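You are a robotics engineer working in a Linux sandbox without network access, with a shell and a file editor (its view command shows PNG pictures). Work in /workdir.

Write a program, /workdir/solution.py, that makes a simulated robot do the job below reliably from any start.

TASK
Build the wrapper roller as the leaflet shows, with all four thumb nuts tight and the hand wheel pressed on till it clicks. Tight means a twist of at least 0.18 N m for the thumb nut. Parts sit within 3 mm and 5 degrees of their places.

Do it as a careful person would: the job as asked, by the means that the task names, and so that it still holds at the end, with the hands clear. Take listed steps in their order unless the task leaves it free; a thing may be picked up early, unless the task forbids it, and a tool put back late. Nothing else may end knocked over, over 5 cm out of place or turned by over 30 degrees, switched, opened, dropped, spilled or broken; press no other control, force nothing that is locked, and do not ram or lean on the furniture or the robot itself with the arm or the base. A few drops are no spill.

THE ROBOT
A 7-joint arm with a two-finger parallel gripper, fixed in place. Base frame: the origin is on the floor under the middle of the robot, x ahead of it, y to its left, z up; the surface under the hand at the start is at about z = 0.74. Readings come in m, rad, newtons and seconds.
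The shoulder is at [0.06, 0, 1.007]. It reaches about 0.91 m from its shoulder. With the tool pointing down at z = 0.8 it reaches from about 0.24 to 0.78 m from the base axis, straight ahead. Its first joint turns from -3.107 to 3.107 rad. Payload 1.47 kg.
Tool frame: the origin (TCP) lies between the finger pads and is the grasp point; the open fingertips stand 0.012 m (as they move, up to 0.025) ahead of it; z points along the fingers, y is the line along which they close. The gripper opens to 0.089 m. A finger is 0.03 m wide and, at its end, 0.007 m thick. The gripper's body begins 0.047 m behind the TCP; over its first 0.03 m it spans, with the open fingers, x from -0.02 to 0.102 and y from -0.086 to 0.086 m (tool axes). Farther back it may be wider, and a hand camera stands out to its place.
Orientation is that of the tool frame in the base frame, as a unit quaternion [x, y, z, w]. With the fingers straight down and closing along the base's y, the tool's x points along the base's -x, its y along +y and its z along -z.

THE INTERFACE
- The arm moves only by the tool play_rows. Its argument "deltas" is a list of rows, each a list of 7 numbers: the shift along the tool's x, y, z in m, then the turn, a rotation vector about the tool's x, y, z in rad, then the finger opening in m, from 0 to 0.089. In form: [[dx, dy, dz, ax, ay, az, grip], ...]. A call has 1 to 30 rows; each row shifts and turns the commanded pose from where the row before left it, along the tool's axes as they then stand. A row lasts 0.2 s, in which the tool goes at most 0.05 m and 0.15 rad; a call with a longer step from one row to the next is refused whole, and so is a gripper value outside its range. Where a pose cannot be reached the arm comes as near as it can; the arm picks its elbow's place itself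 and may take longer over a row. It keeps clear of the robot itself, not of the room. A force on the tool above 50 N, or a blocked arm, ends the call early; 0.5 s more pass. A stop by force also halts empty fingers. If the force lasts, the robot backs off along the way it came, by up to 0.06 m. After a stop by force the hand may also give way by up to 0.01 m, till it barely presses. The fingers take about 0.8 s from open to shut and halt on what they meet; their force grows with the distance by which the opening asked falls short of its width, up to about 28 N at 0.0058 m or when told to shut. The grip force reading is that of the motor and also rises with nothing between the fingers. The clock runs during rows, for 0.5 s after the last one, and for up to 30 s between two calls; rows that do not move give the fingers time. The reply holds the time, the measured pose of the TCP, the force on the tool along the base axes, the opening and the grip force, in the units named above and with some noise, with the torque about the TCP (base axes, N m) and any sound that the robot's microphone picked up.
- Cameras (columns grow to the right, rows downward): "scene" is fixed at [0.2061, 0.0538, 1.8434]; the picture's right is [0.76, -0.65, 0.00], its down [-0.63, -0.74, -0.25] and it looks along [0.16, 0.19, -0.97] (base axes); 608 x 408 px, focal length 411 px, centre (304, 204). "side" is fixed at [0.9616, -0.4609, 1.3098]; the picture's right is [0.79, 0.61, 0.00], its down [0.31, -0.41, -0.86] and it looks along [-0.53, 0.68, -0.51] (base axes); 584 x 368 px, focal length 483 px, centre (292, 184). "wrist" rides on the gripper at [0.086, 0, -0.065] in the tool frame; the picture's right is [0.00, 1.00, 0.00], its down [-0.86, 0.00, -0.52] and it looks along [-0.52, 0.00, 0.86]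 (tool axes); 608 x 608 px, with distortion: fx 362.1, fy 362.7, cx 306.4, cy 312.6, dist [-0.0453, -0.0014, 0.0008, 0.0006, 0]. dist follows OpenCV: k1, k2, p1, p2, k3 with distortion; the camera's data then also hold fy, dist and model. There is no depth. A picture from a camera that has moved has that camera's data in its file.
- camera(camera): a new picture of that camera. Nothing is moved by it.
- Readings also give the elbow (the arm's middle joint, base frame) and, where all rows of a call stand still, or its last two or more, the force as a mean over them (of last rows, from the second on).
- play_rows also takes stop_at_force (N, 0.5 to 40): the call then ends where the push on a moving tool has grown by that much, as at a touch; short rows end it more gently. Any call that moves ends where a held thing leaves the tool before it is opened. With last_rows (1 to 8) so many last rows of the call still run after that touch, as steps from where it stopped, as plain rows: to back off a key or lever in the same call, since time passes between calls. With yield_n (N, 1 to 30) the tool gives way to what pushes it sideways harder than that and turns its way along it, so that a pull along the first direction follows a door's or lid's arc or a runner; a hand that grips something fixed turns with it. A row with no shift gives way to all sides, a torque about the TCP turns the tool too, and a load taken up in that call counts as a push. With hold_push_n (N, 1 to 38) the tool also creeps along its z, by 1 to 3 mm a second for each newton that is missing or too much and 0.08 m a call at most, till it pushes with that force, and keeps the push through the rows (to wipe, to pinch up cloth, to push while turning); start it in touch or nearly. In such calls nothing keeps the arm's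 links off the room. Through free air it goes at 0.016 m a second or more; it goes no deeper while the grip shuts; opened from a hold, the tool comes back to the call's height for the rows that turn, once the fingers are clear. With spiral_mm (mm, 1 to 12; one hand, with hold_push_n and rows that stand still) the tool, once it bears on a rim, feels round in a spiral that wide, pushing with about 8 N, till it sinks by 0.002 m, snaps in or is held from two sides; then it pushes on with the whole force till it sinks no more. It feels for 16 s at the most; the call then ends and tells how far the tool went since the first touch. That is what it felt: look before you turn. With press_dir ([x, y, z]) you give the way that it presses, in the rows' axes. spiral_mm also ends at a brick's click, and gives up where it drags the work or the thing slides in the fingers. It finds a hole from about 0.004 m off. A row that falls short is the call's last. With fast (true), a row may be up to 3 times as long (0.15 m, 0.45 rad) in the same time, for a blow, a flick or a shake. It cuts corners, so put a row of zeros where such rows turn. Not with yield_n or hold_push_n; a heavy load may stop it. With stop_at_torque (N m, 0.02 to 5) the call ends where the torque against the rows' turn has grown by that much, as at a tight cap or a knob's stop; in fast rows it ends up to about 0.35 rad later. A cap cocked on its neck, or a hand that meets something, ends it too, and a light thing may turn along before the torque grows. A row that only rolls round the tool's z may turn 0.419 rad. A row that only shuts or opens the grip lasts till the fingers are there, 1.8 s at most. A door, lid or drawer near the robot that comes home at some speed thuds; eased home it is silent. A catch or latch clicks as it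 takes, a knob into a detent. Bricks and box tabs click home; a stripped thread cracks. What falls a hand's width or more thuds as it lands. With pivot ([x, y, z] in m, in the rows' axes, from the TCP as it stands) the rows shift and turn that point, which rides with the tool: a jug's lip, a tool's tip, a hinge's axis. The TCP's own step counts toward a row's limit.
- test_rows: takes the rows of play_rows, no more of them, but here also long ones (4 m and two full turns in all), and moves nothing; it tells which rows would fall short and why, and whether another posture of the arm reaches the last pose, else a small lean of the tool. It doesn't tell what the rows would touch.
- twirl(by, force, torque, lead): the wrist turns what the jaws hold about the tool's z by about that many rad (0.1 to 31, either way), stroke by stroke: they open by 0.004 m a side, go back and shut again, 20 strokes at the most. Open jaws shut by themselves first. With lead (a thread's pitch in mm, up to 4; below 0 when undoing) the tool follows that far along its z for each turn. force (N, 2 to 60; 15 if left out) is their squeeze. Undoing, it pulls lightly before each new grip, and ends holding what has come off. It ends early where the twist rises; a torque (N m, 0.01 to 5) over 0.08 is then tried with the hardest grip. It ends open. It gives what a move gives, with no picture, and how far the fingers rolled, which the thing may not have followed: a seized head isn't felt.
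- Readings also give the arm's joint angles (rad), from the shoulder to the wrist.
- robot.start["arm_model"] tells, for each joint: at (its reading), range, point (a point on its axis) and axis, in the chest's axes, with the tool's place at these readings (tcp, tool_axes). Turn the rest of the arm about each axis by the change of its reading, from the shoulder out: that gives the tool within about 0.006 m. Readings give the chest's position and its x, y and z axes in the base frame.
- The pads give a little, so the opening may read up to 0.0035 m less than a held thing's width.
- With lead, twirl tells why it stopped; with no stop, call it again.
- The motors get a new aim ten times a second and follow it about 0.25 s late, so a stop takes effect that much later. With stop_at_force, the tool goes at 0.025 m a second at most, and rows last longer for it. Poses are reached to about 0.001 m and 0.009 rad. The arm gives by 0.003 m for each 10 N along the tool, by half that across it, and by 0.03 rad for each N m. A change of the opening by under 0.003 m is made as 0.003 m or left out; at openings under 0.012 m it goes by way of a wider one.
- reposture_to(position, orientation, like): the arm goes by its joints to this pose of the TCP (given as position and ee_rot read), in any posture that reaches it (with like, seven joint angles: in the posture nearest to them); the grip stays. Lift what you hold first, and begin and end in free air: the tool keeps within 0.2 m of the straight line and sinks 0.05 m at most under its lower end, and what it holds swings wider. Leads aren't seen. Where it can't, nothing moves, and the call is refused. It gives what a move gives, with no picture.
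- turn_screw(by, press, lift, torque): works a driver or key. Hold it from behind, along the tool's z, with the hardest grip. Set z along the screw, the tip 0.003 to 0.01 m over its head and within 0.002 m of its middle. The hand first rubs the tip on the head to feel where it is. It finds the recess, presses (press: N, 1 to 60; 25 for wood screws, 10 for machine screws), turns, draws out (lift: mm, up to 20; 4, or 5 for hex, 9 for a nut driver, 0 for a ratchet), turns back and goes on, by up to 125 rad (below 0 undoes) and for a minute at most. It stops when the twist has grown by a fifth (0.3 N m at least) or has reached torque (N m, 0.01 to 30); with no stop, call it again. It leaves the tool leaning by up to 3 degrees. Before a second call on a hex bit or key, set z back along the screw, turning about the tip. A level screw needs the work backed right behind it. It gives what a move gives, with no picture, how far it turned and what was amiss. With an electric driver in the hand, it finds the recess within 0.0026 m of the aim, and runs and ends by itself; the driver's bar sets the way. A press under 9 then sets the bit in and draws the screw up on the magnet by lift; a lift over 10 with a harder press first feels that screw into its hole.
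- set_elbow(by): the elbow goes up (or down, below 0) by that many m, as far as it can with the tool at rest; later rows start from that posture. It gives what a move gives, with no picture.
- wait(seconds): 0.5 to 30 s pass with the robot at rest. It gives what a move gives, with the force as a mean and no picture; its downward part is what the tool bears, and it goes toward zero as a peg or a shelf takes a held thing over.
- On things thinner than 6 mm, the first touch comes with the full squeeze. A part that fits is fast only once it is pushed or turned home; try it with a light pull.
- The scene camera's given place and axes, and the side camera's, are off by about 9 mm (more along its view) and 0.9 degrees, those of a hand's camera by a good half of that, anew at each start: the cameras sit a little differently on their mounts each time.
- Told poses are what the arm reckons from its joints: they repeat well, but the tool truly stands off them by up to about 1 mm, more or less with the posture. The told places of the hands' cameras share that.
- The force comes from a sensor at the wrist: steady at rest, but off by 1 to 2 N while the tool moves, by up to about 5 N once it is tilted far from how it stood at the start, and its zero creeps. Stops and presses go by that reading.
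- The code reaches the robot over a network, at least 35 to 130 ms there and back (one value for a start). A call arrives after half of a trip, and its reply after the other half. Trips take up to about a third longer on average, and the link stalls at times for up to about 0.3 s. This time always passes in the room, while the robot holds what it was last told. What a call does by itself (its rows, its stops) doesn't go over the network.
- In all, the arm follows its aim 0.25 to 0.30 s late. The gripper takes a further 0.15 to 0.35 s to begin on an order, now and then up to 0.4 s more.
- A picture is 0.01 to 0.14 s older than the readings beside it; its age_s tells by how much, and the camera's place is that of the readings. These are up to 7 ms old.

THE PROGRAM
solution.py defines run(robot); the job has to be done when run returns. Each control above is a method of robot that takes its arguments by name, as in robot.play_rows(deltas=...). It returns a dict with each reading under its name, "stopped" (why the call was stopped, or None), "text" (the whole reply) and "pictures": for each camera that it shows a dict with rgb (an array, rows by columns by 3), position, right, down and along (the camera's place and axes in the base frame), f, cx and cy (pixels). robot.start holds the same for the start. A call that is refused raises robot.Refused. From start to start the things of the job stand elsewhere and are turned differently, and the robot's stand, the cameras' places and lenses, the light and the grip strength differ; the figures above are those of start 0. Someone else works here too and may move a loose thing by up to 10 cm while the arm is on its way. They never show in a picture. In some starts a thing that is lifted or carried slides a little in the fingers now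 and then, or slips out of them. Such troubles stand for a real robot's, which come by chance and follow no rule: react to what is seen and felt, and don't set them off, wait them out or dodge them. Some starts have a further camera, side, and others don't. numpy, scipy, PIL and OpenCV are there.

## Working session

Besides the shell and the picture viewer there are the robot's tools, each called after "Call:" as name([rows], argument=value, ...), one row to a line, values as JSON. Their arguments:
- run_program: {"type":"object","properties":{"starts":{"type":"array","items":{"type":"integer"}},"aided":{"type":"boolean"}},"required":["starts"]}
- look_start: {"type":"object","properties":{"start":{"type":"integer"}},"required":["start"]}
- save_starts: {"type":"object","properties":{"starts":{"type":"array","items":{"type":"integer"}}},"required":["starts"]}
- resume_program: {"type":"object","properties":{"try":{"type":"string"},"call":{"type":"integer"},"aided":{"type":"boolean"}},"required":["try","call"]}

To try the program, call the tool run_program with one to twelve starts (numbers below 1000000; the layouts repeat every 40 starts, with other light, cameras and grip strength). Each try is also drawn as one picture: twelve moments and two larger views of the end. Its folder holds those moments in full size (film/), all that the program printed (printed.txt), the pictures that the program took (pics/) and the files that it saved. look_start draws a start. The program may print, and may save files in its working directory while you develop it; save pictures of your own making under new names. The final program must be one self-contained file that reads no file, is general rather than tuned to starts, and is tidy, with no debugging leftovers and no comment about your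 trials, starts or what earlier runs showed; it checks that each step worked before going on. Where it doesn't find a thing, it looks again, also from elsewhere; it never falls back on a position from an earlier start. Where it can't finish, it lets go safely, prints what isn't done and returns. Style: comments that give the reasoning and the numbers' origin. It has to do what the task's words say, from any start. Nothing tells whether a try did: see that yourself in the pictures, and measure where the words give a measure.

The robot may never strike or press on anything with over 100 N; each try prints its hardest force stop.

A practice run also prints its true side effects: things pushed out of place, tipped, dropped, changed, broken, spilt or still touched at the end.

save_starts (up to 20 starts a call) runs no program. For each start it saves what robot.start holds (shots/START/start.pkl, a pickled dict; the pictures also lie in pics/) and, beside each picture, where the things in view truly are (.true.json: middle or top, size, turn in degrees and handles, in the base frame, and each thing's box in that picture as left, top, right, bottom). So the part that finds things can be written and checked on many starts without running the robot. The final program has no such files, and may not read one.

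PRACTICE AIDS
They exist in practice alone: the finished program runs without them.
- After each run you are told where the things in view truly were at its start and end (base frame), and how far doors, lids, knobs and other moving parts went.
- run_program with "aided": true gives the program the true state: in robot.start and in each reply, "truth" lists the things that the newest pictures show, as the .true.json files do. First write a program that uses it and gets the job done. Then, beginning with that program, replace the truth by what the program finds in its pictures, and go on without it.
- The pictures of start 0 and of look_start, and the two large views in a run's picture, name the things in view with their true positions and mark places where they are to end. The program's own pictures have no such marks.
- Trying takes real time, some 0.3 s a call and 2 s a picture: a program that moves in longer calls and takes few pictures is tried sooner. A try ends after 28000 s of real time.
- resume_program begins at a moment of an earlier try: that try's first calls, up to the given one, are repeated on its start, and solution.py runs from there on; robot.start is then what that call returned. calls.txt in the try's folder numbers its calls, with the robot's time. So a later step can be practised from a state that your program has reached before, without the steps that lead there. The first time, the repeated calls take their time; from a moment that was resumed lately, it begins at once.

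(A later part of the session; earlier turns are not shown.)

```bash
cd /workdir && cat src/10_geom.py src/20_shapes.py src/25_kinds.py
```

```text
import contextlib
import copy
import functools
import itertools

import cv2
import numpy as np
from scipy.spatial import cKDTree
from scipy.spatial.transform import Rotation


# --------------------------------------------------------------------------
# Poses: 4 x 4 matrices, lengths in mm, angles in rad
# --------------------------------------------------------------------------

UP = np.array([0.0, 0.0, 1.0])
inv = np.linalg.inv
norm = np.linalg.norm


def pose(x=0.0, y=0.0, z=0.0, yaw=0.0):
    c, s = np.cos(yaw), np.sin(yaw)
    return np.array([[c, -s, 0, x], [s, c, 0, y], [0, 0, 1, z], [0, 0, 0, 1.0]])


def rigid(rotation, position=(0, 0, 0)):
    T = np.eye(4)
    T[:3, :3], T[:3, 3] = rotation, position
    return T


def spin(rotvec, about=(0, 0, 0)):
    """A turn by a rotation vector about a point."""
    R = cv2.Rodrigues(np.array(rotvec, float))[0]
    return rigid(R, about - R @ about)


def twist(v):
    return rigid(cv2.Rodrigues(np.array(v[3:], float))[0], v[:3])


def shifted(T, d):
    return rigid(T[:3, :3], T[:3, 3] + d)


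def apply(T, X):
    return np.asarray(X, float) @ T[:3, :3].T + T[:3, 3]


def rotvec(R):
    return Rotation.from_matrix(R[:3, :3]).as_rotvec()


def yaw_of(T):
    return np.arctan2(T[1, 0], T[0, 0])


def wrap(angle):
    return (angle + np.pi) % (2 * np.pi) - np.pi


def downward(position, heading, tilt=0.0):
    """The tool pointing down, its camera looking toward `heading`; a tilt
    above 0 swings the fingers that way too."""
    h = np.array([np.cos(heading), np.sin(heading), 0])
    return rigid(np.c_[-h, np.cross(UP, h), -UP], position) @ spin([0, -tilt, 0])


def between(A, B, share):
    T = A @ spin(rotvec(inv(A) @ B) * share)
    return rigid(T[:3, :3], A[:3, 3] + share * (B[:3, 3] - A[:3, 3]))


def best(options):
    """Of pairs of merit and choice, the best that has a merit; else None."""
    return max((o for o in options if o and o[0] is not None), key=lambda o: o[0], default=None)


# --------------------------------------------------------------------------
# Shapes: bundles of convex prisms, with points along their edges and skin
# --------------------------------------------------------------------------

AXES = {'z': [0, 1, 2], 'x': [2, 0, 1]}


def steps(low, high, step):
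    return np.linspace(low, high, int(np.ceil((high - low) / step)) + 1)


def circle(u, v, radius, corners=20):
    angles = np.arange(corners) * 2 * np.pi / corners
    return np.c_[u + radius * np.cos(angles), v + radius * np.sin(angles)]


class Prism:
    """A convex, anticlockwise polygon in (x, y), drawn out along z; or one in
    (y, z), drawn out along x. Each edge is two ends and its faces' normals."""

    def __init__(self, polygon, low, high, axis='z'):
        def lifted(flat, level):
            return np.c_[flat, np.full(len(flat), level)][:, AXES[axis]]

        polygon = np.array(polygon, float)
        foot, top, up = lifted(polygon, low), lifted(polygon, high), UP[AXES[axis]]
        sides = np.cross(np.roll(foot, -1, 0) - foot, up)
        sides /= norm(sides, axis=1)[:, None]
        ups = np.tile(up, (len(foot), 1))
        self.corners = np.vstack([foot, top])
        self.normals = np.vstack([sides, up, -up])
        self.offsets = np.r_[(sides * foot).sum(1), high, -low]
        self.edges = np.vstack([np.stack([foot, np.roll(foot, -1, 0), sides, -ups], 1),
                                np.stack([top, np.roll(top, -1, 0), sides, ups], 1),
                                np.stack([foot, top, sides, np.roll(sides, 1, 0)], 1)])

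    def depth(self, X):
        """How far inside the points lie."""
        return (self.offsets - X @ self.normals.T).min(1)

    def skin(self, step):
        """Points on the surface: a grid, its outer layer pulled onto the faces."""
        spans = [steps(a, b, step) for a, b in zip(self.corners.min(0), self.corners.max(0))]
        X = np.stack(np.meshgrid(*spans), -1).reshape(-1, 3)
        X = X[abs(self.depth(X)) < 0.6 * step]
        face = (self.offsets - X @ self.normals.T).argmin(1)
        X = X + self.normals[face] * self.depth(X)[:, None]
        return X[self.depth(X) > -0.2]


def box(x0, x1, y0, y1, z0, z1):
    (x0, x1), (y0, y1) = sorted([x0, x1]), sorted([y0, y1])
    return Prism([(x0, y0), (x1, y0), (x1, y1), (x0, y1)], z0, z1)


def rod(u, v, radius, low, high, axis='z', corners=20):
    return Prism(circle(u, v, radius, corners), low, high, axis)


def patch(points):
    """The smallest convex area of the table's plane that holds the points."""
    return Prism(cv2.convexHull(np.float32(points)[:, None, :2].copy())[:, 0], -1e4, 1e4)


def mark(points, normal=UP):
    """A line on a face, such as the rim of a hole or a printed line."""
    points = np.array(points, float)
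    normals = np.tile(normal, (len(points) - 1, 1))
    return np.stack([points[:-1], points[1:], normals, normals], 1)


def hole(u, v, radius, level, axis='z', side=1):
    rim = np.c_[circle(u, v, radius, 12), np.full(12, level)][:, AXES[axis]]
    return mark([*rim, rim[0]], side * UP[AXES[axis]])


class Shape:
    """The first prisms, `painted` of them, have the colour that the thing is known
    by. `grooves` only take away the edges that they cut through."""

    def __init__(self, prisms, marks=(), step=1.5, grooves=(), painted=1):
        self.prisms = prisms
        self.corners = np.vstack([p.corners for p in prisms])
        self.middle = (self.corners.min(0) + self.corners.max(0)) / 2
        self.core = prisms[0].corners.mean(0)
        self.radius = norm(self.corners - self.middle, axis=1).max()
        a, b, n1, n2 = np.vstack([p.edges for p in prisms] + list(marks)).transpose(1, 0, 2)
        lengths = norm(b - a, axis=1)
        counts = np.maximum(1, np.round(lengths / step)).astype(int)
        i = np.repeat(np.arange(len(a)), counts)
        shares = np.concatenate([(np.arange(n) + 0.5) / n for n in counts])
        X, n1, n2 = a[i] + (b - a)[i] * shares[:, None], n1[i], n2[i]
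        # A bend under 40 degrees belongs to a round face and shows only as its outline.
        bend = (n1 * n2).sum(1)
        sharp = (bend < 0.75) | (bend > 0.999)
        # Where two prisms join flush, no edge shows.
        left, right, ahead = (self.holds(X + 0.3 * d) for d in (n1 - n2, n2 - n1, n1 + n2))
        real = ~((left ^ right) & ~ahead & (bend < 0.75))
        for groove in grooves:
            real &= groove.depth(X) < 0.3
        self.points, self.n1, self.n2, self.sharp = X[real], n1[real], n2[real], sharp[real]
        self.spans = ((b - a) / counts[:, None])[i][real]
        self.skin = np.vstack([p.skin(2 * step) for p in prisms])
        self.painted = np.vstack([p.skin(self.radius / 12) for p in prisms[:painted]])
        self.centre = self.skin.mean(0)     # near enough to its centre of mass

    def holds(self, X, depth=0.0):
        return np.any([p.depth(X) > depth for p in self.prisms], 0)

    def hides(self, X, eye):
        """Which points are hidden from the eye by this shape."""
        rays = (eye - X) / norm(eye - X, axis=1)[:, None]
        near = norm(np.cross(self.middle - X, rays), axis=1) < self.radius
        hidden = np.zeros(len(X), bool)
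        if near.any():
            X, rays = X[near], rays[near]
            for p in self.prisms:
                slope = rays @ p.normals.T
                slope[abs(slope) < 1e-9] = 1e-9
                meet = (p.offsets - 0.15 - X @ p.normals.T) / slope
                enters, leaves = np.where(slope < 0, meet, 0).max(1), np.where(slope > 0, meet, 1e9).min(1)
                hidden[near] |= (enters.clip(0) < leaves) & (enters < norm(eye - X, axis=1))
        return hidden

    def paint(self, up):
        """Painted points on top. Colour tells only there, where the light falls."""
        X = self.painted[self.holds(self.painted - up) & ~self.holds(self.painted + up)]
        X = X[~self.hides(X, 1e5 * up)]
        return X if len(X) else self.painted

    def outline(self, eye):
        """The edge points that an eye sees, as indices."""
        one, other = (((eye - self.points) * n).sum(1) > 0 for n in (self.n1, self.n2))
        i = np.flatnonzero(np.where(self.sharp, one | other, one ^ other))
        return i[~self.hides(self.points[i], eye)]


# --------------------------------------------------------------------------
# The hand, in tool axes
# --------------------------------------------------------------------------

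WIDEST = 89.0


def tip_length(opening):
    """The fingers swing on 55 mm links, so their tips run ahead as they shut:
    12 mm beyond the TCP when open, 25 mm when shut."""
    return np.sqrt(55 ** 2 - (35.5 - (WIDEST - opening) / 2) ** 2) - 30.0


@functools.lru_cache
def hand_boxes(opening):
    """Rows of x0, x1, y0, y1, z0, z1: pads, fingers, links, then the body. The outer
    links are bent; they stand out 86 mm when open and still 60 mm when shut."""
    y, z = opening / 2, tip_length(opening)
    finger = [(-15, 15, y, y + 7.5, z - 14, z), (-16, 16, y, y + 11, z - 38, z - 14),
              (-16, 16, y + 3, y + 23, z - 52, z - 38), (-19, 19, y + 3, y + 41, z - 59, z - 52),
              (-19, 19, y + 3, 60 + 26 * opening / WIDEST, -110, z - 59)]
    mirrored = [(x0, x1, -y1, -y0, z0, z1) for x0, x1, y0, y1, z0, z1 in finger]
    return np.array(finger + mirrored + [
        (-20, 27, -38, 38, -65, -47), (-23, 30, -45, 45, -110, -65),    # palm
        (27, 70, -16, 16, -110, -62), (70, 102, -16, 16, -100, -50),    # bracket, camera
        (-62, 45, -45, 45, -160, -85), (-55, 55, -55, 55, -300, -160)])  # motor box, wrist


# All that the fingers sweep as they open and shut.
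SWEEP = np.vstack([hand_boxes(WIDEST), [-16, 16, -45, 45, -47, 25]])


def floor_gap(tool, boxes):
    """The height of the boxes' lowest corner over z = 0."""
    return tool[2, 3] + np.minimum(boxes[:, 0::2] * tool[2, :3], boxes[:, 1::2] * tool[2, :3]).sum(1).min()


@functools.lru_cache
def finger_shape(opening):
    """What of the hand stands in the camera's view, with a little to spare."""
    boxes = hand_boxes(opening)[:10] + [-1, 1, 0, 0, 0, 1]
    return Shape([box(*b) for b in boxes], step=50)


# --------------------------------------------------------------------------
# The parts. Sizes were measured in pictures and by the fingers' opening.
# --------------------------------------------------------------------------

TABLE = 740.0
BOTH = (-1, 1)
GROOVE = 5.2


def frame_shape():
    """Origin on the table between the towers, x to the hand wheel's end."""
    prisms = [box(-131.1, 111.1, -54.1, 71.3, 0, 14)]
    for x in (-85, 85):
        prisms.append(box(x - 7, x + 7, -12.5, 12.5, 14, 40))
        for s in BOTH:
            prisms += [box(x - 7, x + 7, 12.5 * s, 40 * s, 14, 118), rod(x, 28 * s, 3, 118, 138, corners=12)]
    for s in BOTH:
        prisms += [rod(45 * s, 52.6, 3, 14, 34, corners=12), rod(-120, 14 * s, 3, 14, 34, corners=12)]
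    return Shape(prisms, step=2.5)


def bearing_shape(height, shafts):
    """Only the grooves for the shafts, at heights 0 or `height`, tell its top from its bottom."""
    prisms = [box(-7.45, 7.45, -11.9, 11.9, 0, height)]
    prisms += [box(7.45 * s, 10.3 * s, -15.8, 15.8, 0, height) for s in BOTH]
    marks = []
    for z, s in itertools.product(shafts, BOTH):
        rim = mark([(10.3 * s, *p) for p in np.tile(circle(0, z, GROOVE, 32), (2, 1))[:33]], [s, 0, 0])
        marks += [rim[abs(rim[:, :2, 2].mean(1) - height / 2) < height / 2],
                  mark([(x, GROOVE * s, z) for x in (-10.3, 10.3)], UP if z else -UP)]
    return Shape(prisms, marks, 1.0, [rod(0, z, GROOVE, -11, 11, 'x') for z in shafts], painted=3)


def roller_shape(shaft_end):
    """Origin on the axis, in the middle of the barrel."""
    return Shape([rod(0, 0, 14.5, -105, -97, 'x', 24), rod(0, 0, 14.7, -73, 73, 'x', 32),
                  rod(0, 0, 4.2, -97, shaft_end, 'x')], step=2.0)


def guard_shape():
    """Origin between the sleeves; the hollow side faces x."""
    sleeves = [rod(0, 14 * s, 8.9, 0, 24) for s in BOTH]
    return Shape([box(9.3, 20.3, -22.8, 22.8, 0, 99)] + sleeves, [hole(0, 14 * s, 4.3, 24) for s in BOTH])


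def yoke_shape():
    prisms = [box(-6.5, 6.5, -11, 11, 8, 19.6), box(-6.8, 6.8, -28, 28, 0, 8)]
    prisms += [rod(0, 28 * s, 8.9, 0, 8) for s in BOTH]
    return Shape(prisms, [hole(0, 28 * s, 3.5, 8) for s in BOTH], 1.0, painted=4)


def nut_shape():
    return Shape([rod(0, 0, 12.9, 6.4, 17.5, corners=24), rod(0, 0, 6.9, 0, 6.4)], [hole(0, 0, 3.1, 18)], 1.0)


def feed_table_shape():
    prisms = [box(-66, 66, -25.7, 25.7, 55, 58), box(-35.5, 35.5, -15.4, 15.4, 0, 4.6)]
    for s in BOTH:
        prisms += [box(63.3 * s, 66 * s, -25.7, 25.7, 58, 74),
                   rod(45 * s, 0, 11.8, 0, 24), rod(45 * s, 0, 7.9, 24, 55)]
    return Shape(prisms, step=2.0)


def wheel_shape():
    """Origin in the middle of the disc; the handle points along x."""
    return Shape([rod(0, 0, 28, -9.5, 9.5, 'x', 32), rod(0, 17, 5.7, 9.5, 37, 'x')], [hole(0, 0, 6.9, -9.5, 'x', -1)])


def leaflet_shape():
    """An easel, 420 x 320 mm, that leans back by 30 degrees; its panels' grid shows it."""
    slope, facing = np.array([0, 0.5, 0.866]), np.array([0, -0.866, 0.5])
    lines = [[(-201, v), (201, v)] for v in (14, 101, 188)] + [[(u, 101), (u, 220)] for u in (-40, 121)]
    lines += [[(u, 14), (u, 220)] for u in (-201, -120, 41, 201)]
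    marks = [mark([v * slope + [u, 0, 0] for u, v in line], facing) for line in lines]

    def sheet(u0, u1, v0, v1, proud):
        front = [v * slope[1:] + proud * facing[1:] for v in (v1, v0)]
        return Prism([v * slope[1:] - 2 * facing[1:] for v in (v0, v1)] + front, u0, u1, 'x')

    return Shape([sheet(47, 174, 18, 83, 0.1), sheet(-210, 210, 4, 320, 0)], marks, 4.0)


def cradle_shape():
    """A roller's half of the wooden cradle, in the roller's axes."""
    chocks = [box(39 * a, 51 * a, 14 * b, 25 * b, -15, -4) for a in BOTH for b in BOTH]
    return Shape([box(-54, 54, -30, 30, -21, -15)] + chocks)


def rest_shape():
    """The block that the hand wheel stands in, in the wheel's axes."""
    walls = [box(10.5 * s, 30 * s, -35, 35, -32, -14) for s in BOTH]
    return Shape(walls + [box(-10.5, 10.5, 25 * s, 35 * s, -32, -14) for s in BOTH])


class Hold:
    """A way to hold a part: `tool` is the tool's pose in the part's axes,
    `point` the place in the tool's axes where the pads close on it.
    Where they shut to less than `least`, they have missed it."""

    def __init__(self, tool, point, width, cost):
        self.tool, self.point, self.width, self.cost = tool, point, width, cost
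        self.least = max(width - 4, 0.3 * width)


def holds(point, heading, width, bite, ahead=0.0, cost=0.0, leans=(0, 6, 12, 20, 28, 36, 45)):
    """The pads close on `point` from two sides `width` apart, and their tips reach
    `bite` beyond it. The point sits `ahead` of their middle, toward the camera."""
    grip = np.array([ahead, 0, tip_length(width) - bite])
    return [Hold(downward(point, np.radians(heading), np.radians(lean)) @ pose(*-grip), grip, width,
                 cost + 0.12 * abs(lean)) for lean in sorted({s * lean for lean in leans for s in BOTH})]


def pinch(points):
    """The hold with fingertips at z = 0 that close along y on these points, if it is a sound one."""
    sides = points[0, 1], points[-1, 1]
    width = sides[1] - sides[0]
    # The pads are 30 mm wide and about 22 mm long.
    touches = [points[(abs(points[:, 1] - y) < 0.8) & (points[:, 2] > -22)] for y in sides]
    bite = min(np.minimum(15 - abs(Q[:, 0]), -Q[:, 2]).max(initial=0) for Q in touches)
    if bite < 4 or not 5 < width < 76 or points[:, 2].min() < -60:
        return None
    one, other = (Q.mean(0) for Q in touches)
    tcp = np.array([0, np.mean(sides), -tip_length(width)])
    return Hold(pose(*tcp), (one + other) / 2 - tcp, width, 12 - min(bite, 10) + norm((one - other)[::2]))


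def pinches(shape, up, directions, step=7.5, grid=11):
    """Holds for a part that lies anyhow, worked out from its shape: the pads close along
    one of some directions (in its axes) that is about level, deep and near its centre of mass."""
    found, offsets = [], np.linspace(-1, 1, grid) * min(shape.radius / 2, 25)
    for across in directions[abs(directions @ up) < 0.45]:
        x, skin = np.cross(up, across) / norm(np.cross(up, across)), shape.skin[np.argsort(shape.skin @ across)]
        for lean in steps(-60, 60, step):
            axes = rigid(np.c_[x, across, np.cross(x, across)], shape.centre) @ spin([0, np.radians(lean), 0])
            local = apply(inv(axes), skin)
            for aside, tips in itertools.product(offsets, offsets):
                P = local - [aside, 0, tips]
                P = P[(abs(P[:, 0]) < 16) & (P[:, 2] < 0.5)]
                # A finger fits into a gap of 25 mm, so what it parts can be held on its own.
                pieces = np.split(P, 1 + np.flatnonzero(np.diff(P[:, 1]) > 25)) if len(P) else []
                for hold in filter(None, map(pinch, pieces)):
                    hold.tool = axes @ pose(aside, 0, tips) @ hold.tool
                    hold.cost += 0.15 * norm(apply(hold.tool, hold.point) - shape.centre) + 0.06 * abs(lean)
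                    found.append(hold)
    return sorted(found, key=lambda h: h.cost)


def turns(axis, step):
    """Turns about an axis, every `step` degrees, after which a part serves just as well."""
    return [spin(np.radians(d) * np.array(axis)) for d in range(0, 360, step)]


ONE_WAY, BOTH_WAYS = turns(UP, 360), turns(UP, 180)


def lying(shape, up):
    """The shape's pose on a level top, with its own direction `up` upward."""
    axis = np.cross(up, UP) + [0, 1e-9, 0]
    T = spin(axis / norm(axis) * np.arccos(up[2] / norm(up)))
    return shifted(T, -apply(T, shape.corners)[:, 2].min() * UP)


class Kind:
    """`stance` is the shape's pose over the table as it is laid out; `stances` are
    those in which it can lie on the bare table, the handiest first. It goes to its
    seat in a straight line from `entry`, given in the frame's axes. It is let go
    `early` mm before the seat, or up to `slack` more where the hand is stopped."""

    def __init__(self, name, count, colour, shape, holds=(), entry=None, alike=ONE_WAY, ups=(UP,),
                 stand=None, height=0, early=0, slack=2.5):
        self.name, self.count, self.colour, self.shape = name, count, colour, shape
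        self.holds, self.entry = sorted(holds, key=lambda h: h.cost), np.array(entry, float)
        self.alike, self.stand, self.stance = alike, stand, pose(z=height)
        self.early, self.slack = early, slack
        self.stances = [lying(shape, up) for up in ups]
        # The turn about the vertical after which it looks the same.
        self.period = 2 * np.pi / sum(S[2, 2] > 0.9999 for S in alike)


def bearing(name, colour, height, shafts, tips, ahead, entry, slack):
    """Held across the flanges, as deep as the pads go: their tips are `tips` over its foot.
    So it is let go in the slot before the hand meets the posts or the roller below, and
    slides the rest. A leaning tool takes it higher up; across the ends it is only moved."""
    bite = (height - tips) / 2
    ways = (holds([0, 0, tips + bite], 90, 20.8, bite, ahead) + holds([0, 0, height - 3], 90, 20.8, 7, ahead, 4)
            + holds([0, 0, height - 3], 0, 31.6, 7, cost=6))
    alike, ups = BOTH_WAYS, [UP, (1, 0, 0), (0, 1, 0), -UP]
    if len(shafts) == 2:
        alike, ups = alike + [spin([np.pi, 0, 0], height / 2 * UP) @ S for S in alike], ups[:3]
    return Kind(name + ' bearing', 2, colour, bearing_shape(height, shafts), ways, entry * UP, alike, ups,
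                early=8, slack=slack)


def roller(name, colour, shaft_end, entry):
    ways = [h for x in (0, -30, 30) for heading in (0, 180)
            for h in holds([x, 0, 0], heading, 29.6, 9, cost=abs(x) / 5, leans=(0, 6, 12, 20))]
    return Kind(name + ' roller', 1, colour, roller_shape(shaft_end), ways, entry * UP,
                turns([1, 0, 0], 4), stand=cradle_shape(), height=21, slack=5)


FRAME = Kind('frame', 1, 'red', frame_shape())
PLATE = patch(FRAME.shape.prisms[0].corners)
LEAFLET = Kind('leaflet', 1, 'red', leaflet_shape())
# Each entry starts 6 mm clear of the posts, studs, pins or gears that the part meets.
# The brass bearing sits so deep that the palm, which is off centre, must pass between the studs.
BRASS = bearing('brass', 'yellow', 18, [18], tips=4, ahead=4, entry=84, slack=17)
# The others must get past the top of the roller below, 13.7 mm over their seat, where a flange can catch.
WHITE = bearing('white', 'white', 31, [0, 31], tips=9, ahead=0, entry=66, slack=3.5)
BLACK = bearing('black', 'black', 28, [0], tips=8, ahead=0, entry=35, slack=3.5)
DRIVE = roller('drive', 'blue', 120, 71)
UPPER = roller('upper', 'yellow', 98, 40)
GUARD = Kind('gear guard', 1, 'teal', guard_shape(),
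             [h for heading in (0, 180) for h in holds([10, 0, 87], heading, 46, 10)]
             + [h for heading in (90, 270) for h in holds([14.8, 0, 87], heading, 11, 10, cost=4)], 95 * UP,
             ups=[UP, (-1, 0, 0), (1, 0, -0.25), (0, 1, 0), (0, -1, 0), -UP])
YOKE = Kind('yoke', 2, 'grey', yoke_shape(),
            holds([0, 0, 12], 90, 14, 8) + holds([0, 0, 17], 90, 14, 7, cost=4) + holds([0, 0, 16], 0, 22, 6, cost=6),
            26 * UP, BOTH_WAYS, [UP, (1, 0, -0.1), -UP])
NUT = Kind('thumb nut', 4, 'black', nut_shape(), holds([0, 0, 13], 0, 26, 6), 12 * UP,
           turns(UP, 15), [UP, (1, 0, 0), (1, 0, 1), -UP])
FEED = Kind('feed table', 1, 'grey', feed_table_shape(),
            holds([0, 0, 56.5], 0, 52, 5.5) + holds([30, 0, 56.5], 0, 52, 5.5, cost=3)
            + holds([64.6, 0, 72], 90, 2.7, 6, cost=6) + holds([64.6, 0, 72], 270, 2.7, 6, cost=6),
            26 * UP, BOTH_WAYS, [UP, (0, 1, 0.18), (1, 0, 0.16), -UP])
WHEEL = Kind('hand wheel', 1, 'black', wheel_shape(),
             [h for heading in (0, 180) for x in (4, 8) for h in holds([x, 0, 0], heading, 55.6, 8, cost=x / 4)],
             [26, 0, 0], turns([1, 0, 0], 10), [(1, 0, 0), UP, (-1, 0, 0.7)], rest_shape(), 32.3)
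PARTS = [DRIVE, UPPER, FEED, GUARD, WHEEL, YOKE, BRASS, WHITE, BLACK, NUT]

# The leaflet's steps, with each seat in the frame's axes. A nut's seat is
# where its thread begins; 6 turns of 1 mm bring it down onto the yoke.
TOWERS = (-85, 85)
NUT_DOWN = 126.0
STEPS = ([(BRASS, pose(x, 0, 40)) for x in TOWERS] + [(DRIVE, pose(z=57))]
         + [(WHITE, pose(x, 0, 58)) for x in TOWERS] + [(UPPER, pose(z=88))]
         + [(BLACK, pose(x, 0, 89)) for x in TOWERS] + [(GUARD, pose(-120, 0, 14))]
         + [(YOKE, pose(x, 0, 118)) for x in TOWERS]
         + [(NUT, pose(x, 28 * s, NUT_DOWN + 6)) for x in TOWERS for s in BOTH]
         + [(FEED, pose(0, 52.6, 14)), (WHEEL, pose(112, 0, 57))])


class Thing:
    """Something in the room. `seat` is its pose in the frame once it is built in."""

    def __init__(self, kind, T):
        self.kind, self.shape, self.pose = kind, kind.shape, T
        self.seat = self.stand = None
        self.unsure = self.tight = False
        self.relays = self.support = 0

    def middle(self):
        return apply(self.pose, self.shape.middle)

    def skin(self):
        return apply(self.pose, self.shape.skin)

    def upright(self):
        """Whether its usual holds serve. The round parts, which come on stands, may slope by 60 degrees."""
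        return max((self.pose @ turn)[2, 2] for turn in self.kind.alike) > (0.5 if self.kind.stand else 0.97)

    def overlaps(self, other):
        """To stand on the other does not count, so it is lifted by 2 mm for the test."""
        if norm(self.middle() - other.middle()) > self.shape.radius + other.shape.radius:
            return False
        return np.mean(other.shape.holds(apply(inv(other.pose), self.skin() + 2 * UP))) > 0.05
```

```bash
cd /workdir && cat src/30_vision.py
```

```text
# --------------------------------------------------------------------------
# Seeing: shapes are matched to the edges in the wrist camera's pictures
# --------------------------------------------------------------------------

# How far a fit may move a thing, as spreads along and about its axes.
ON_TABLE = np.array([10, 10, 0.3, 1e-4, 1e-4, 0.3])
LEVEL = ON_TABLE * [1, 1, 0.01, 1, 1, 1]
ANYHOW = np.array([8, 8, 8, 0.25, 0.25, 0.25])
MOUNT_SPREAD = np.array([6, 6, 6, 0.012, 0.012, 0.012])
WIDE_SEARCH = (12, 10, 8, 6, 4, 3, 2, 2)        # pixels round an edge's expected place
LOWEST_ROW = 545        # below it, the gripper's body can be in the picture
# Ranges of log brightness, red over blue and green over both, against the table.
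COLOURS = {'red': [(-3, 1), (0.25, 3), (-3, -0.12)], 'yellow': [(-2, 1), (0.3, 3), (0.04, 1)],
           'blue': [(-2, 0), (-3, -0.27), (-1, 0.1)], 'teal': [(-2, 1), (-3, -0.25), (0.1, 1)],
           'black': [(-4, -0.5), (-0.45, 0.45), (-0.2, 0.2)], 'white': [(-0.3, 1), (-0.4, -0.03), (-0.12, 0.12)],
           'grey': [(-0.8, 0.7), (-0.45, -0.02), (-0.15, 0.1)]}


def sample(image, uv):
    uv = uv.astype(np.float32)
    return cv2.remap(image, uv[..., 0], uv[..., 1], cv2.INTER_LINEAR, borderMode=cv2.BORDER_REPLICATE)


def lookup(image, uv):
    """The nearest pixels' values, for any number of places."""
    u, v = uv.astype(int).T
    return image[v.clip(0, len(image) - 1), u.clip(0, image.shape[1] - 1)]


def edge_field(image, faint):
    """Edge directions as unit vectors of twice their angle, so that it does
    not matter which side is brighter. They fade out below the `faint` slope."""
    gx, gy = (cv2.Sobel(image, -1, 1 - k, k, scale=1 / 8) for k in (0, 1))
    xx, yy, xy = (cv2.transform(a * b, np.ones((1, 3))) for a, b in ((gx, gx), (gy, gy), (gx, gy)))
    return np.stack([xx - yy, 2 * xy]) / (xx + yy + faint ** 2)


def tint_of(rgb):
    """Colours count against the table's round about, which takes out light and cast."""
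    small = cv2.resize(rgb, None, fx=1 / 8, fy=1 / 8)
    frame_red = small[..., 0] > 1.8 * small[..., 1]
    small[frame_red] = np.median(small[~frame_red], 0)
    table = cv2.resize(cv2.medianBlur(small.astype(np.uint8), 25), rgb.shape[1::-1])
    ratio = np.log((rgb + 2) / (table + np.float32(2)))
    return cv2.transform(ratio, np.array([[1 / 3, 1 / 3, 1 / 3], [1, 0, -1], [-0.5, 1, -0.5]]))


class View:
    """A picture, freed of distortion, with the tool's pose and opening. Many are
    kept at a time, so of its colours only packed masks remain."""

    def __init__(self, picture, tool, opening):
        self.K = np.array([[picture['f'], 0, picture['cx']],
                           [0, picture.get('fy', picture['f']), picture['cy']], [0, 0, 1]])
        rgb = np.array(picture['rgb'], np.float32)
        grid = cv2.initUndistortRectifyMap(self.K, np.array(picture.get('dist', [0.0] * 5)), None,
                                           self.K, rgb.shape[1::-1], cv2.CV_32FC1)
        rgb = cv2.GaussianBlur(cv2.remap(rgb, *grid, cv2.INTER_CUBIC).clip(0, 255), (0, 0), 0.6)
        # The root lifts the faint edges of black parts.
        self.image = 16 * np.sqrt(rgb + 8)
        tint = tint_of(rgb)
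        masks = {name: cv2.inRange(tint, *np.array(ranges, float).T) for name, ranges in COLOURS.items()}
        masks['any'] = (abs(cv2.GaussianBlur(tint, (0, 0), 1)) > [0.6, 0.25, 0.12]).any(2)
        self.masks = {name: np.packbits(mask, 1) for name, mask in masks.items()}
        self.tool, self.fingers = tool, finger_shape(round(opening))

    def pixels(self, P):
        return (P / P[:, 2:].clip(1)) @ self.K[:2].T

    def of_colour(self, name):
        return np.float32(np.unpackbits(self.masks[name], 1, self.image.shape[1]))

    def nearest_edges(self, uv, normals, reach):
        """For each pixel, the way along its normal to the likeliest edge, and
        that edge's weight from 0 to 1."""
        along = np.arange(-reach - 1, reach + 1.1, 0.5)
        lines = uv[:, None] + normals[:, None] * along[:, None]
        aside = normals[:, None, ::-1] * [-1, 1]
        profile = sum(sample(self.image, lines + k * aside) for k in (-1, 0, 1)) / 3
        slope = norm(profile[:, 2:] - profile[:, :-2], axis=2)
        before, peak, after, along = slope[:, :-2], slope[:, 1:-1], slope[:, 2:], along[2:-2]
        merit = np.sqrt(peak) * np.exp(-0.5 * (along / (0.6 * reach)) ** 2)
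        merit *= (peak > before) & (peak >= after) & (peak > 3)
        best = np.arange(len(uv)), merit.argmax(1)
        fine = 0.25 * (before - after)[best] / (before - 2 * peak + after)[best].clip(None, -1e-6)
        return along[best[1]] + fine.clip(-0.5, 0.5), (merit[best] > 0) * (peak[best] / 18).clip(0, 1)


class Sight:
    """Knows the camera's place on the hand and the things that may hide others."""

    def __init__(self, mount):
        self.mount = self.told_mount = mount
        self.things, self.chance = [], np.random.default_rng(0)

    def camera(self, view):
        return view.tool @ self.mount

    def shown(self, X, view, but=None):
        """Which points lie in the picture, behind no finger and no known thing."""
        camera = self.camera(view)
        P = apply(inv(camera), X)
        u, v = view.pixels(P).T
        shown = (P[:, 2] > 30) & (u > 4) & (u < view.image.shape[1] - 5) & (v > 4) & (v < LOWEST_ROW)
        others = [(t.shape, t.pose) for t in self.things if t is not but]
        for shape, T in [(view.fingers, view.tool)] + others:
            if shown.any():
                shown[shown] = ~shape.hides(apply(inv(T), X[shown]), apply(inv(T), camera[:3, 3]))
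        return shown

    def edges(self, thing, view):
        """The thing's edge points in view: in its own and the camera's axes,
        with their normals in the picture and a weight by their length there."""
        M = inv(self.camera(view)) @ thing.pose
        i = thing.shape.outline(inv(M)[:3, 3])
        i = i[self.shown(apply(thing.pose, thing.shape.points[i]), view, thing)]
        X = thing.shape.points[i]
        run = view.pixels(apply(M, X + thing.shape.spans[i])) - view.pixels(apply(M, X))
        length = norm(run, axis=1) + 1e-9
        return X, apply(M, X), run[:, ::-1] * [1, -1] / length[:, None], (length / 3).clip(0, 1)

    def fit(self, thing, views, spread=ON_TABLE, reaches=(4, 3, 2, 2), axes=None, calibrate=False):
        """Moves the thing onto the pictures' edges, which are looked for
        within `reaches` pixels in turn. `spread` holds along `axes` (level ones
        through the thing by default). To `calibrate` moves the camera too."""
        axes = pose(*thing.pose[:3, 3]) if axes is None else axes
        start = thing.pose
        stiffness = np.r_[spread, MOUNT_SPREAD * (1 if calibrate else 1e-6)] ** -2.0
        for reach in reaches:
            rows, gaps, weights = [], [], []
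            for view in views:
                X, P, normals, weight = self.edges(thing, view)
                if len(X):
                    gap, strength = view.nearest_edges(view.pixels(P), normals, reach)
                    # Pixels along the normal for each mm that the point moves before the camera.
                    g = normals * np.diag(view.K)[:2] / P[:, 2:]
                    g = np.c_[g, -(g * P[:, :2]).sum(1) / P[:, 2]]
                    h, Q = g @ (inv(self.camera(view)) @ axes)[:3, :3], apply(inv(axes) @ thing.pose, X)
                    rows.append(np.c_[h, np.cross(Q, h), -g, -np.cross(P, g)])
                    gaps.append(gap)
                    weights.append(weight * strength)
            if not rows:
                return
            J, gaps, weights = np.vstack(rows), np.concatenate(gaps), np.concatenate(weights)
            moved = [inv(axes) @ thing.pose @ inv(start) @ axes, inv(self.told_mount) @ self.mount]
            so_far = np.r_[moved[0][:3, 3], rotvec(moved[0]), np.r_[moved[1][:3, 3], rotvec(moved[1])] * calibrate]
            change = np.zeros(12)
            for scale in reach * np.array([0.6, 0.4, 0.3, 0.25, 0.2, 0.2]):
                # Errors along one edge are alike, so each point counts as a tenth of a measurement.
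                w = 0.1 * weights / (1 + ((gaps - J @ change) / scale) ** 2)
                change = np.linalg.solve((J.T * w) @ J + np.diag(stiffness), (J.T * w) @ gaps - stiffness * so_far)
            thing.pose = axes @ twist(change[:6]) @ inv(axes) @ thing.pose
            if calibrate:
                self.mount = self.mount @ twist(change[6:])

    def support(self, thing, views):
        """How well the pictures' edges run along the thing's: 1 at best, about
        0 where it is not. Little of it in view counts for little."""
        total, amount = 0.0, 8.0
        for view in views:
            _, P, normals, weight = self.edges(thing, view)
            if len(P):
                uv = view.pixels(P)[:, None]
                across, along = (norm(np.diff(sample(view.image, uv + d[:, None] * [[-1], [1]]), axis=1)[:, 0], axis=1)
                                 for d in (normals, normals[:, ::-1] * [-1, 1]))
                total += weight @ ((across ** 2 - along ** 2) / (across ** 2 + along ** 2 + 5 ** 2))
                amount += weight.sum()
        return total / amount

    def best_fit(self, thing, views, starts, spread=ON_TABLE, reaches=WIDE_SEARCH[2:], axes=None):
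        """Fits from each start and leaves the thing at the best; returns its support."""
        options = []
        for start in starts:
            thing.pose = start
            self.fit(thing, views, spread, reaches, axes)
            options.append((self.support(thing, views), thing.pose))
        support, thing.pose = max(options, key=lambda o: o[0])
        return support

    def colour_share(self, thing, views):
        """How much of the thing's paint shows in its kind's colour."""
        skin, hits = thing.shape.paint(thing.pose[2, :3]), [0]
        for view in views:
            M = inv(self.camera(view)) @ thing.pose
            X = skin[self.shown(apply(thing.pose, skin), view, thing) & ~thing.shape.hides(skin, inv(M)[:3, 3])]
            if len(X):
                hits += list(sample(view.of_colour(thing.kind.colour), view.pixels(apply(M, X))[None])[0])
        return np.mean(hits)

    def plan_fields(self, views, colour, corner, cells, cell, heights):
        """The edges and a colour of all views, laid onto level planes. What truly
        lies at a plane's height falls into one place; all else thins out."""
        fields = np.zeros((len(heights), 4, cells, cells), np.float32)
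        flags = cv2.INTER_LINEAR | cv2.WARP_INVERSE_MAP
        for view in views:
            blur = 0.4 * cell * view.K[0, 0] / (self.camera(view)[2, 3] - TABLE)
            layer = cv2.GaussianBlur(np.dstack([view.image, view.of_colour(colour)]), (0, 0), blur)
            free = 1 - cv2.dilate(self.covered(view, []), np.ones((7, 7)))
            for field, height in zip(fields, heights):
                grid = [[cell, 0, corner[0]], [0, cell, corner[1]], [0, 0, height], [0, 0, 1]]
                H = view.K @ inv(self.camera(view))[:3] @ grid
                seen = cv2.warpPerspective(free, H, (cells, cells), flags=flags)
                x, y, w, h = cv2.boundingRect(seen)
                if min(w, h) > 3:
                    plan = cv2.warpPerspective(layer, H @ [[1, 0, x], [0, 1, y], [0, 0, 1]], (w, h), flags=flags)
                    part = np.s_[y:y + h, x:x + w]
                    for total, share in zip(field, [*edge_field(plan[..., :3], 3.0), plan[..., 3], 1]):
                        total[part] += share * seen[part]
        for field in fields:
            field[:3] /= field[3] + 0.3
        return fields

    def covered(self, view, shapes):
        """The picture's mask of the given shapes at their poses, and of the hand."""
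        mask = np.zeros(view.image.shape[:2], np.uint8)
        mask[LOWEST_ROW:] = mask[:3] = mask[:, :3] = mask[:, -3:] = 1
        for shape, T in [(view.fingers, view.tool)] + shapes:
            for prism in shape.prisms:
                ends = apply(inv(self.camera(view)) @ T, prism.edges[:, :2].reshape(-1, 3)).reshape(-1, 2, 3)
                P = np.linspace(ends[:, 0], ends[:, 1], 8).reshape(-1, 3)
                if (P[:, 2] > 20).sum() > 2:
                    cv2.fillConvexPoly(mask, cv2.convexHull(view.pixels(P[P[:, 2] > 20]).astype(np.int32)), 1)
        return mask

    def candidates(self, kind, stance, views, centre, reach, count, allowed=None):
        """The poses on the table, within `reach` of `centre`, at which the outline and colour
        of a kind, as seen from above, match best. `allowed` tells where its middle may be."""
        shape, zenith = kind.shape, apply(inv(stance), 1e5 * UP + [1, 2, 0])
        cell = float(np.clip(shape.radius / 25, 1.6, 3))
        i = shape.outline(zenith)
        i = i[apply(stance, shape.points[i])[:, 2] < 140]       # higher up, few views overlap
        spans = shape.spans[i] @ stance[:3, :3].T
        lengths = norm(spans[:, :2], axis=1)
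        chosen = np.searchsorted(np.cumsum(lengths), np.linspace(0.005, 0.995, 70) * lengths.sum())
        angles = np.arctan2(spans[chosen, 1], spans[chosen, 0])
        top = shape.paint(stance[2, :3])
        X = apply(stance, np.vstack([shape.points[i[chosen]], top[np.linspace(0, len(top) - 1, 23).astype(int)]]))
        levels = np.unique(np.round(X[:, 2] / (2 * cell)), return_inverse=True)[1]
        radius = norm(X[:, :2], axis=1).max()
        inner, rim = int(2 * reach / cell), int(radius / cell) + 2
        corner = np.array(centre[:2]) - reach - rim * cell
        heights = [TABLE + X[levels == level, 2].mean() for level in range(levels.max() + 1)]
        fields = self.plan_fields(views, kind.colour, corner, inner + 2 * rim, cell, heights)
        best, best_yaw = np.full((inner, inner), -1e3, np.float32), np.zeros((inner, inner), np.float32)
        for yaw in steps(0, kind.period if stance is kind.stance else 2 * np.pi, 1.5 * cell / radius)[:-1]:
            places = np.round(apply(pose(yaw=yaw), X)[:, :2] / cell).astype(int) + rim
            shares = [(-np.cos(2 * a), -np.sin(2 * a), 0) for a in angles + yaw] + [(0, 0, 1)] * 23
            score = np.zeros_like(best)
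            for (x, y), level, share in zip(places, levels, shares):
                for k in np.flatnonzero(share):
                    cv2.scaleAdd(fields[level][k, y:y + inner, x:x + inner], share[k], score, score)
            best_yaw[score > best] = yaw
            best = np.maximum(best, score)
        ys, xs = np.nonzero(best == cv2.dilate(best, np.ones((5, 5))))
        order = np.argsort(-best[ys, xs])
        poses = (pose(*(corner + (np.array([x, y]) + rim) * cell), TABLE, best_yaw[y, x]) @ stance
                 for x, y in zip(xs[order], ys[order]))
        return list(itertools.islice((T for T in poses if not allowed or allowed(apply(T, shape.middle))), count))

    def middle_of(self, colour, views):
        """The median place on the table of all that has a colour."""
        places = [np.zeros((1, 3))]
        for view in views:
            v, u = np.nonzero(view.of_colour(colour)[:LOWEST_ROW])
            camera = self.camera(view)
            rays = np.c_[u, v, np.ones(len(u))] @ inv(view.K).T @ camera[:3, :3].T
            places.append(camera[:3, 3] + rays * (TABLE - camera[2, 3]) / rays[:, 2:])
        return np.median(np.vstack(places), 0)

    def find_frame(self, views):
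        """The frame, with the camera's true place fitted along with it. From
        above it looks much the same after half a turn, so both ways are tried."""
        options = []
        for T in self.candidates(FRAME, FRAME.stance, views, self.middle_of('red', views), 250, 2):
            for turn in (0, np.pi):
                frame, self.mount = Thing(FRAME, T @ spin(turn * UP, FRAME.shape.middle)), self.told_mount
                self.fit(frame, views, LEVEL, WIDE_SEARCH, calibrate=True)
                options.append((self.support(frame, views), frame, self.mount))
        support, frame, self.mount = max(options, key=lambda o: o[0])
        return frame if support > 0.5 else None

    def find(self, kind, views, centre, reach, stances=None, allowed=None, spread=ON_TABLE, least=0.4, colour=0.3):
        """The things of a kind that are not known yet and that show with
        a `least` support and a share of their `colour`, best first."""
        found, reaches = [], (10, 8, 6, 4, 3, 2) if kind.shape.radius >= 100 else (6, 4, 3, 2)
        for stance in stances or [kind.stance]:
            for T in self.candidates(kind, stance, views, centre, reach, 5 + 3 * kind.count, allowed):
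                thing = Thing(kind, T)
                thing.support = self.best_fit(thing, views, [T], spread, reaches)
                if thing.support > least and self.colour_share(thing, views) > colour:
                    found.append(thing)
        apart = []
        for thing in sorted(found, key=lambda t: -t.support):
            if not any(thing.overlaps(other) for other in self.things + apart):
                apart.append(thing)
        return apart

    def blobs(self, kind, views, centre, reach):
        """The middles of whatever the views agree to show in a kind's colour,
        up to 150 mm over the table and apart from all known things. Largest first."""
        spans = [steps(c - reach, c + reach, 6) for c in centre[:2]] + [TABLE + steps(4, 150, 6)]
        X = np.stack(np.meshgrid(*spans), -1).reshape(-1, 3)
        hits = np.array([lookup(view.of_colour(kind.colour), view.pixels(apply(inv(self.camera(view)), X)))
                         for view in views])
        X, hits = X[hits.sum(0) >= 2], hits[:, hits.sum(0) >= 2]
        votes = sum(self.shown(X, view) * (2 * hit - 1) for view, hit in zip(views, hits))
        free = cKDTree(np.vstack([t.skin() for t in self.things])).query(X)[0] > 5
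        X, votes, middles = X[free & (votes >= 2)], votes[free & (votes >= 2)] ** 3, []
        size = norm(np.ptp(kind.shape.prisms[0].corners, axis=0)) / 2
        while len(X) and len(middles) < 3:
            near = max((norm(X - x, axis=1) < size for x in X[::len(X) // 500 + 1]), key=lambda i: votes[i].sum())
            middles.append(np.average(X[near], 0, votes[near]))
            rest = norm(X - middles[-1], axis=1) > 1.5 * size
            X, votes = X[rest], votes[rest]
        return middles

    def fit_anyhow(self, thing, views, starts, hops):
        """For a part that leans on something. From the best start it hops on by chance
        turns, about one of its corners or its own axes, and keeps what fits better."""
        shape, chance = thing.shape, self.chance

        def trial(start):
            support = self.best_fit(thing, views, [start], ANYHOW, (12, 8, 5, 3, 2))
            sunk = TABLE - 2 - apply(thing.pose, shape.corners)[:, 2].min()
            inside = any(thing.overlaps(other) for other in self.things if other.kind is FRAME)
            return support - 0.05 * max(sunk, 0) - 0.4 * inside, thing.pose

        top = best(map(trial, starts))
        for hop in range(hops):
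            if hop % 3:
                turn = spin(chance.normal(0, min(0.3, 10 / shape.radius), 3), chance.choice(shape.corners))
            else:
                turn = spin(chance.choice(np.eye(3)) * chance.choice([np.pi, chance.uniform(-3, 3)]), shape.centre)
            top = best([top, trial(top[1] @ turn)])
        support, thing.pose = top
        return support

    def find_leaning(self, kind, views, centre, reach):
        """Parts that lie in no level stance, found by their colour."""
        found, slopes = [], steps(-0.5, 0.5, 0.25) if kind.shape.radius > 100 else [0]
        for middle in self.blobs(kind, views, centre, reach):
            thing = Thing(kind, pose())
            starts = [pose(*middle, yaw) @ spin([0, slope, 0]) @ rigid(T[:3, :3]) @ pose(*-kind.shape.core)
                      for T in kind.stances for yaw in np.radians(range(0, 360, 15)) for slope in slopes]
            thing.support = self.fit_anyhow(thing, views, starts, 60)
            if thing.support > 0.4 and self.colour_share(thing, views) > 0.3:
                found.append(thing)
        return found

    def strangers(self, views, cleared):
        """Points in things of unknown shape: places that every view shows in
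        another colour than the table's, and that have such places under them.
        `cleared` is a polygon within which none is looked for."""
        plan = np.stack(np.meshgrid(steps(-300, 1000, 6), steps(-900, 900, 6)), -1)
        outside = cleared.depth(np.c_[plan.reshape(-1, 2), np.zeros(plan.size // 2)]).reshape(plan.shape[:2]) < -10
        maps = []
        for view in views:
            known = cv2.dilate(self.covered(view, [(t.shape, t.pose) for t in self.things]), np.ones((9, 9)))
            odd = cv2.dilate(view.of_colour('any') * (known == 0), np.ones((9, 9)))
            maps.append(np.int8(np.where(known > 0, 0, np.where(odd > 0, 1, -100))))
        points, standing = [], outside.astype(np.uint8)
        for z in TABLE + steps(10, 250, 10):
            X = np.c_[plan[standing > 0], np.full(standing.sum(), z)]
            votes = np.zeros(len(X))
            for view, verdicts in zip(views, maps):
                votes += lookup(verdicts, view.pixels(apply(inv(self.camera(view)), X)))
            points.append(X[votes >= 2])
            standing[standing > 0] = votes >= 2
            standing = cv2.dilate(standing, np.ones((3, 3))) * outside
        return np.vstack(points)
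```

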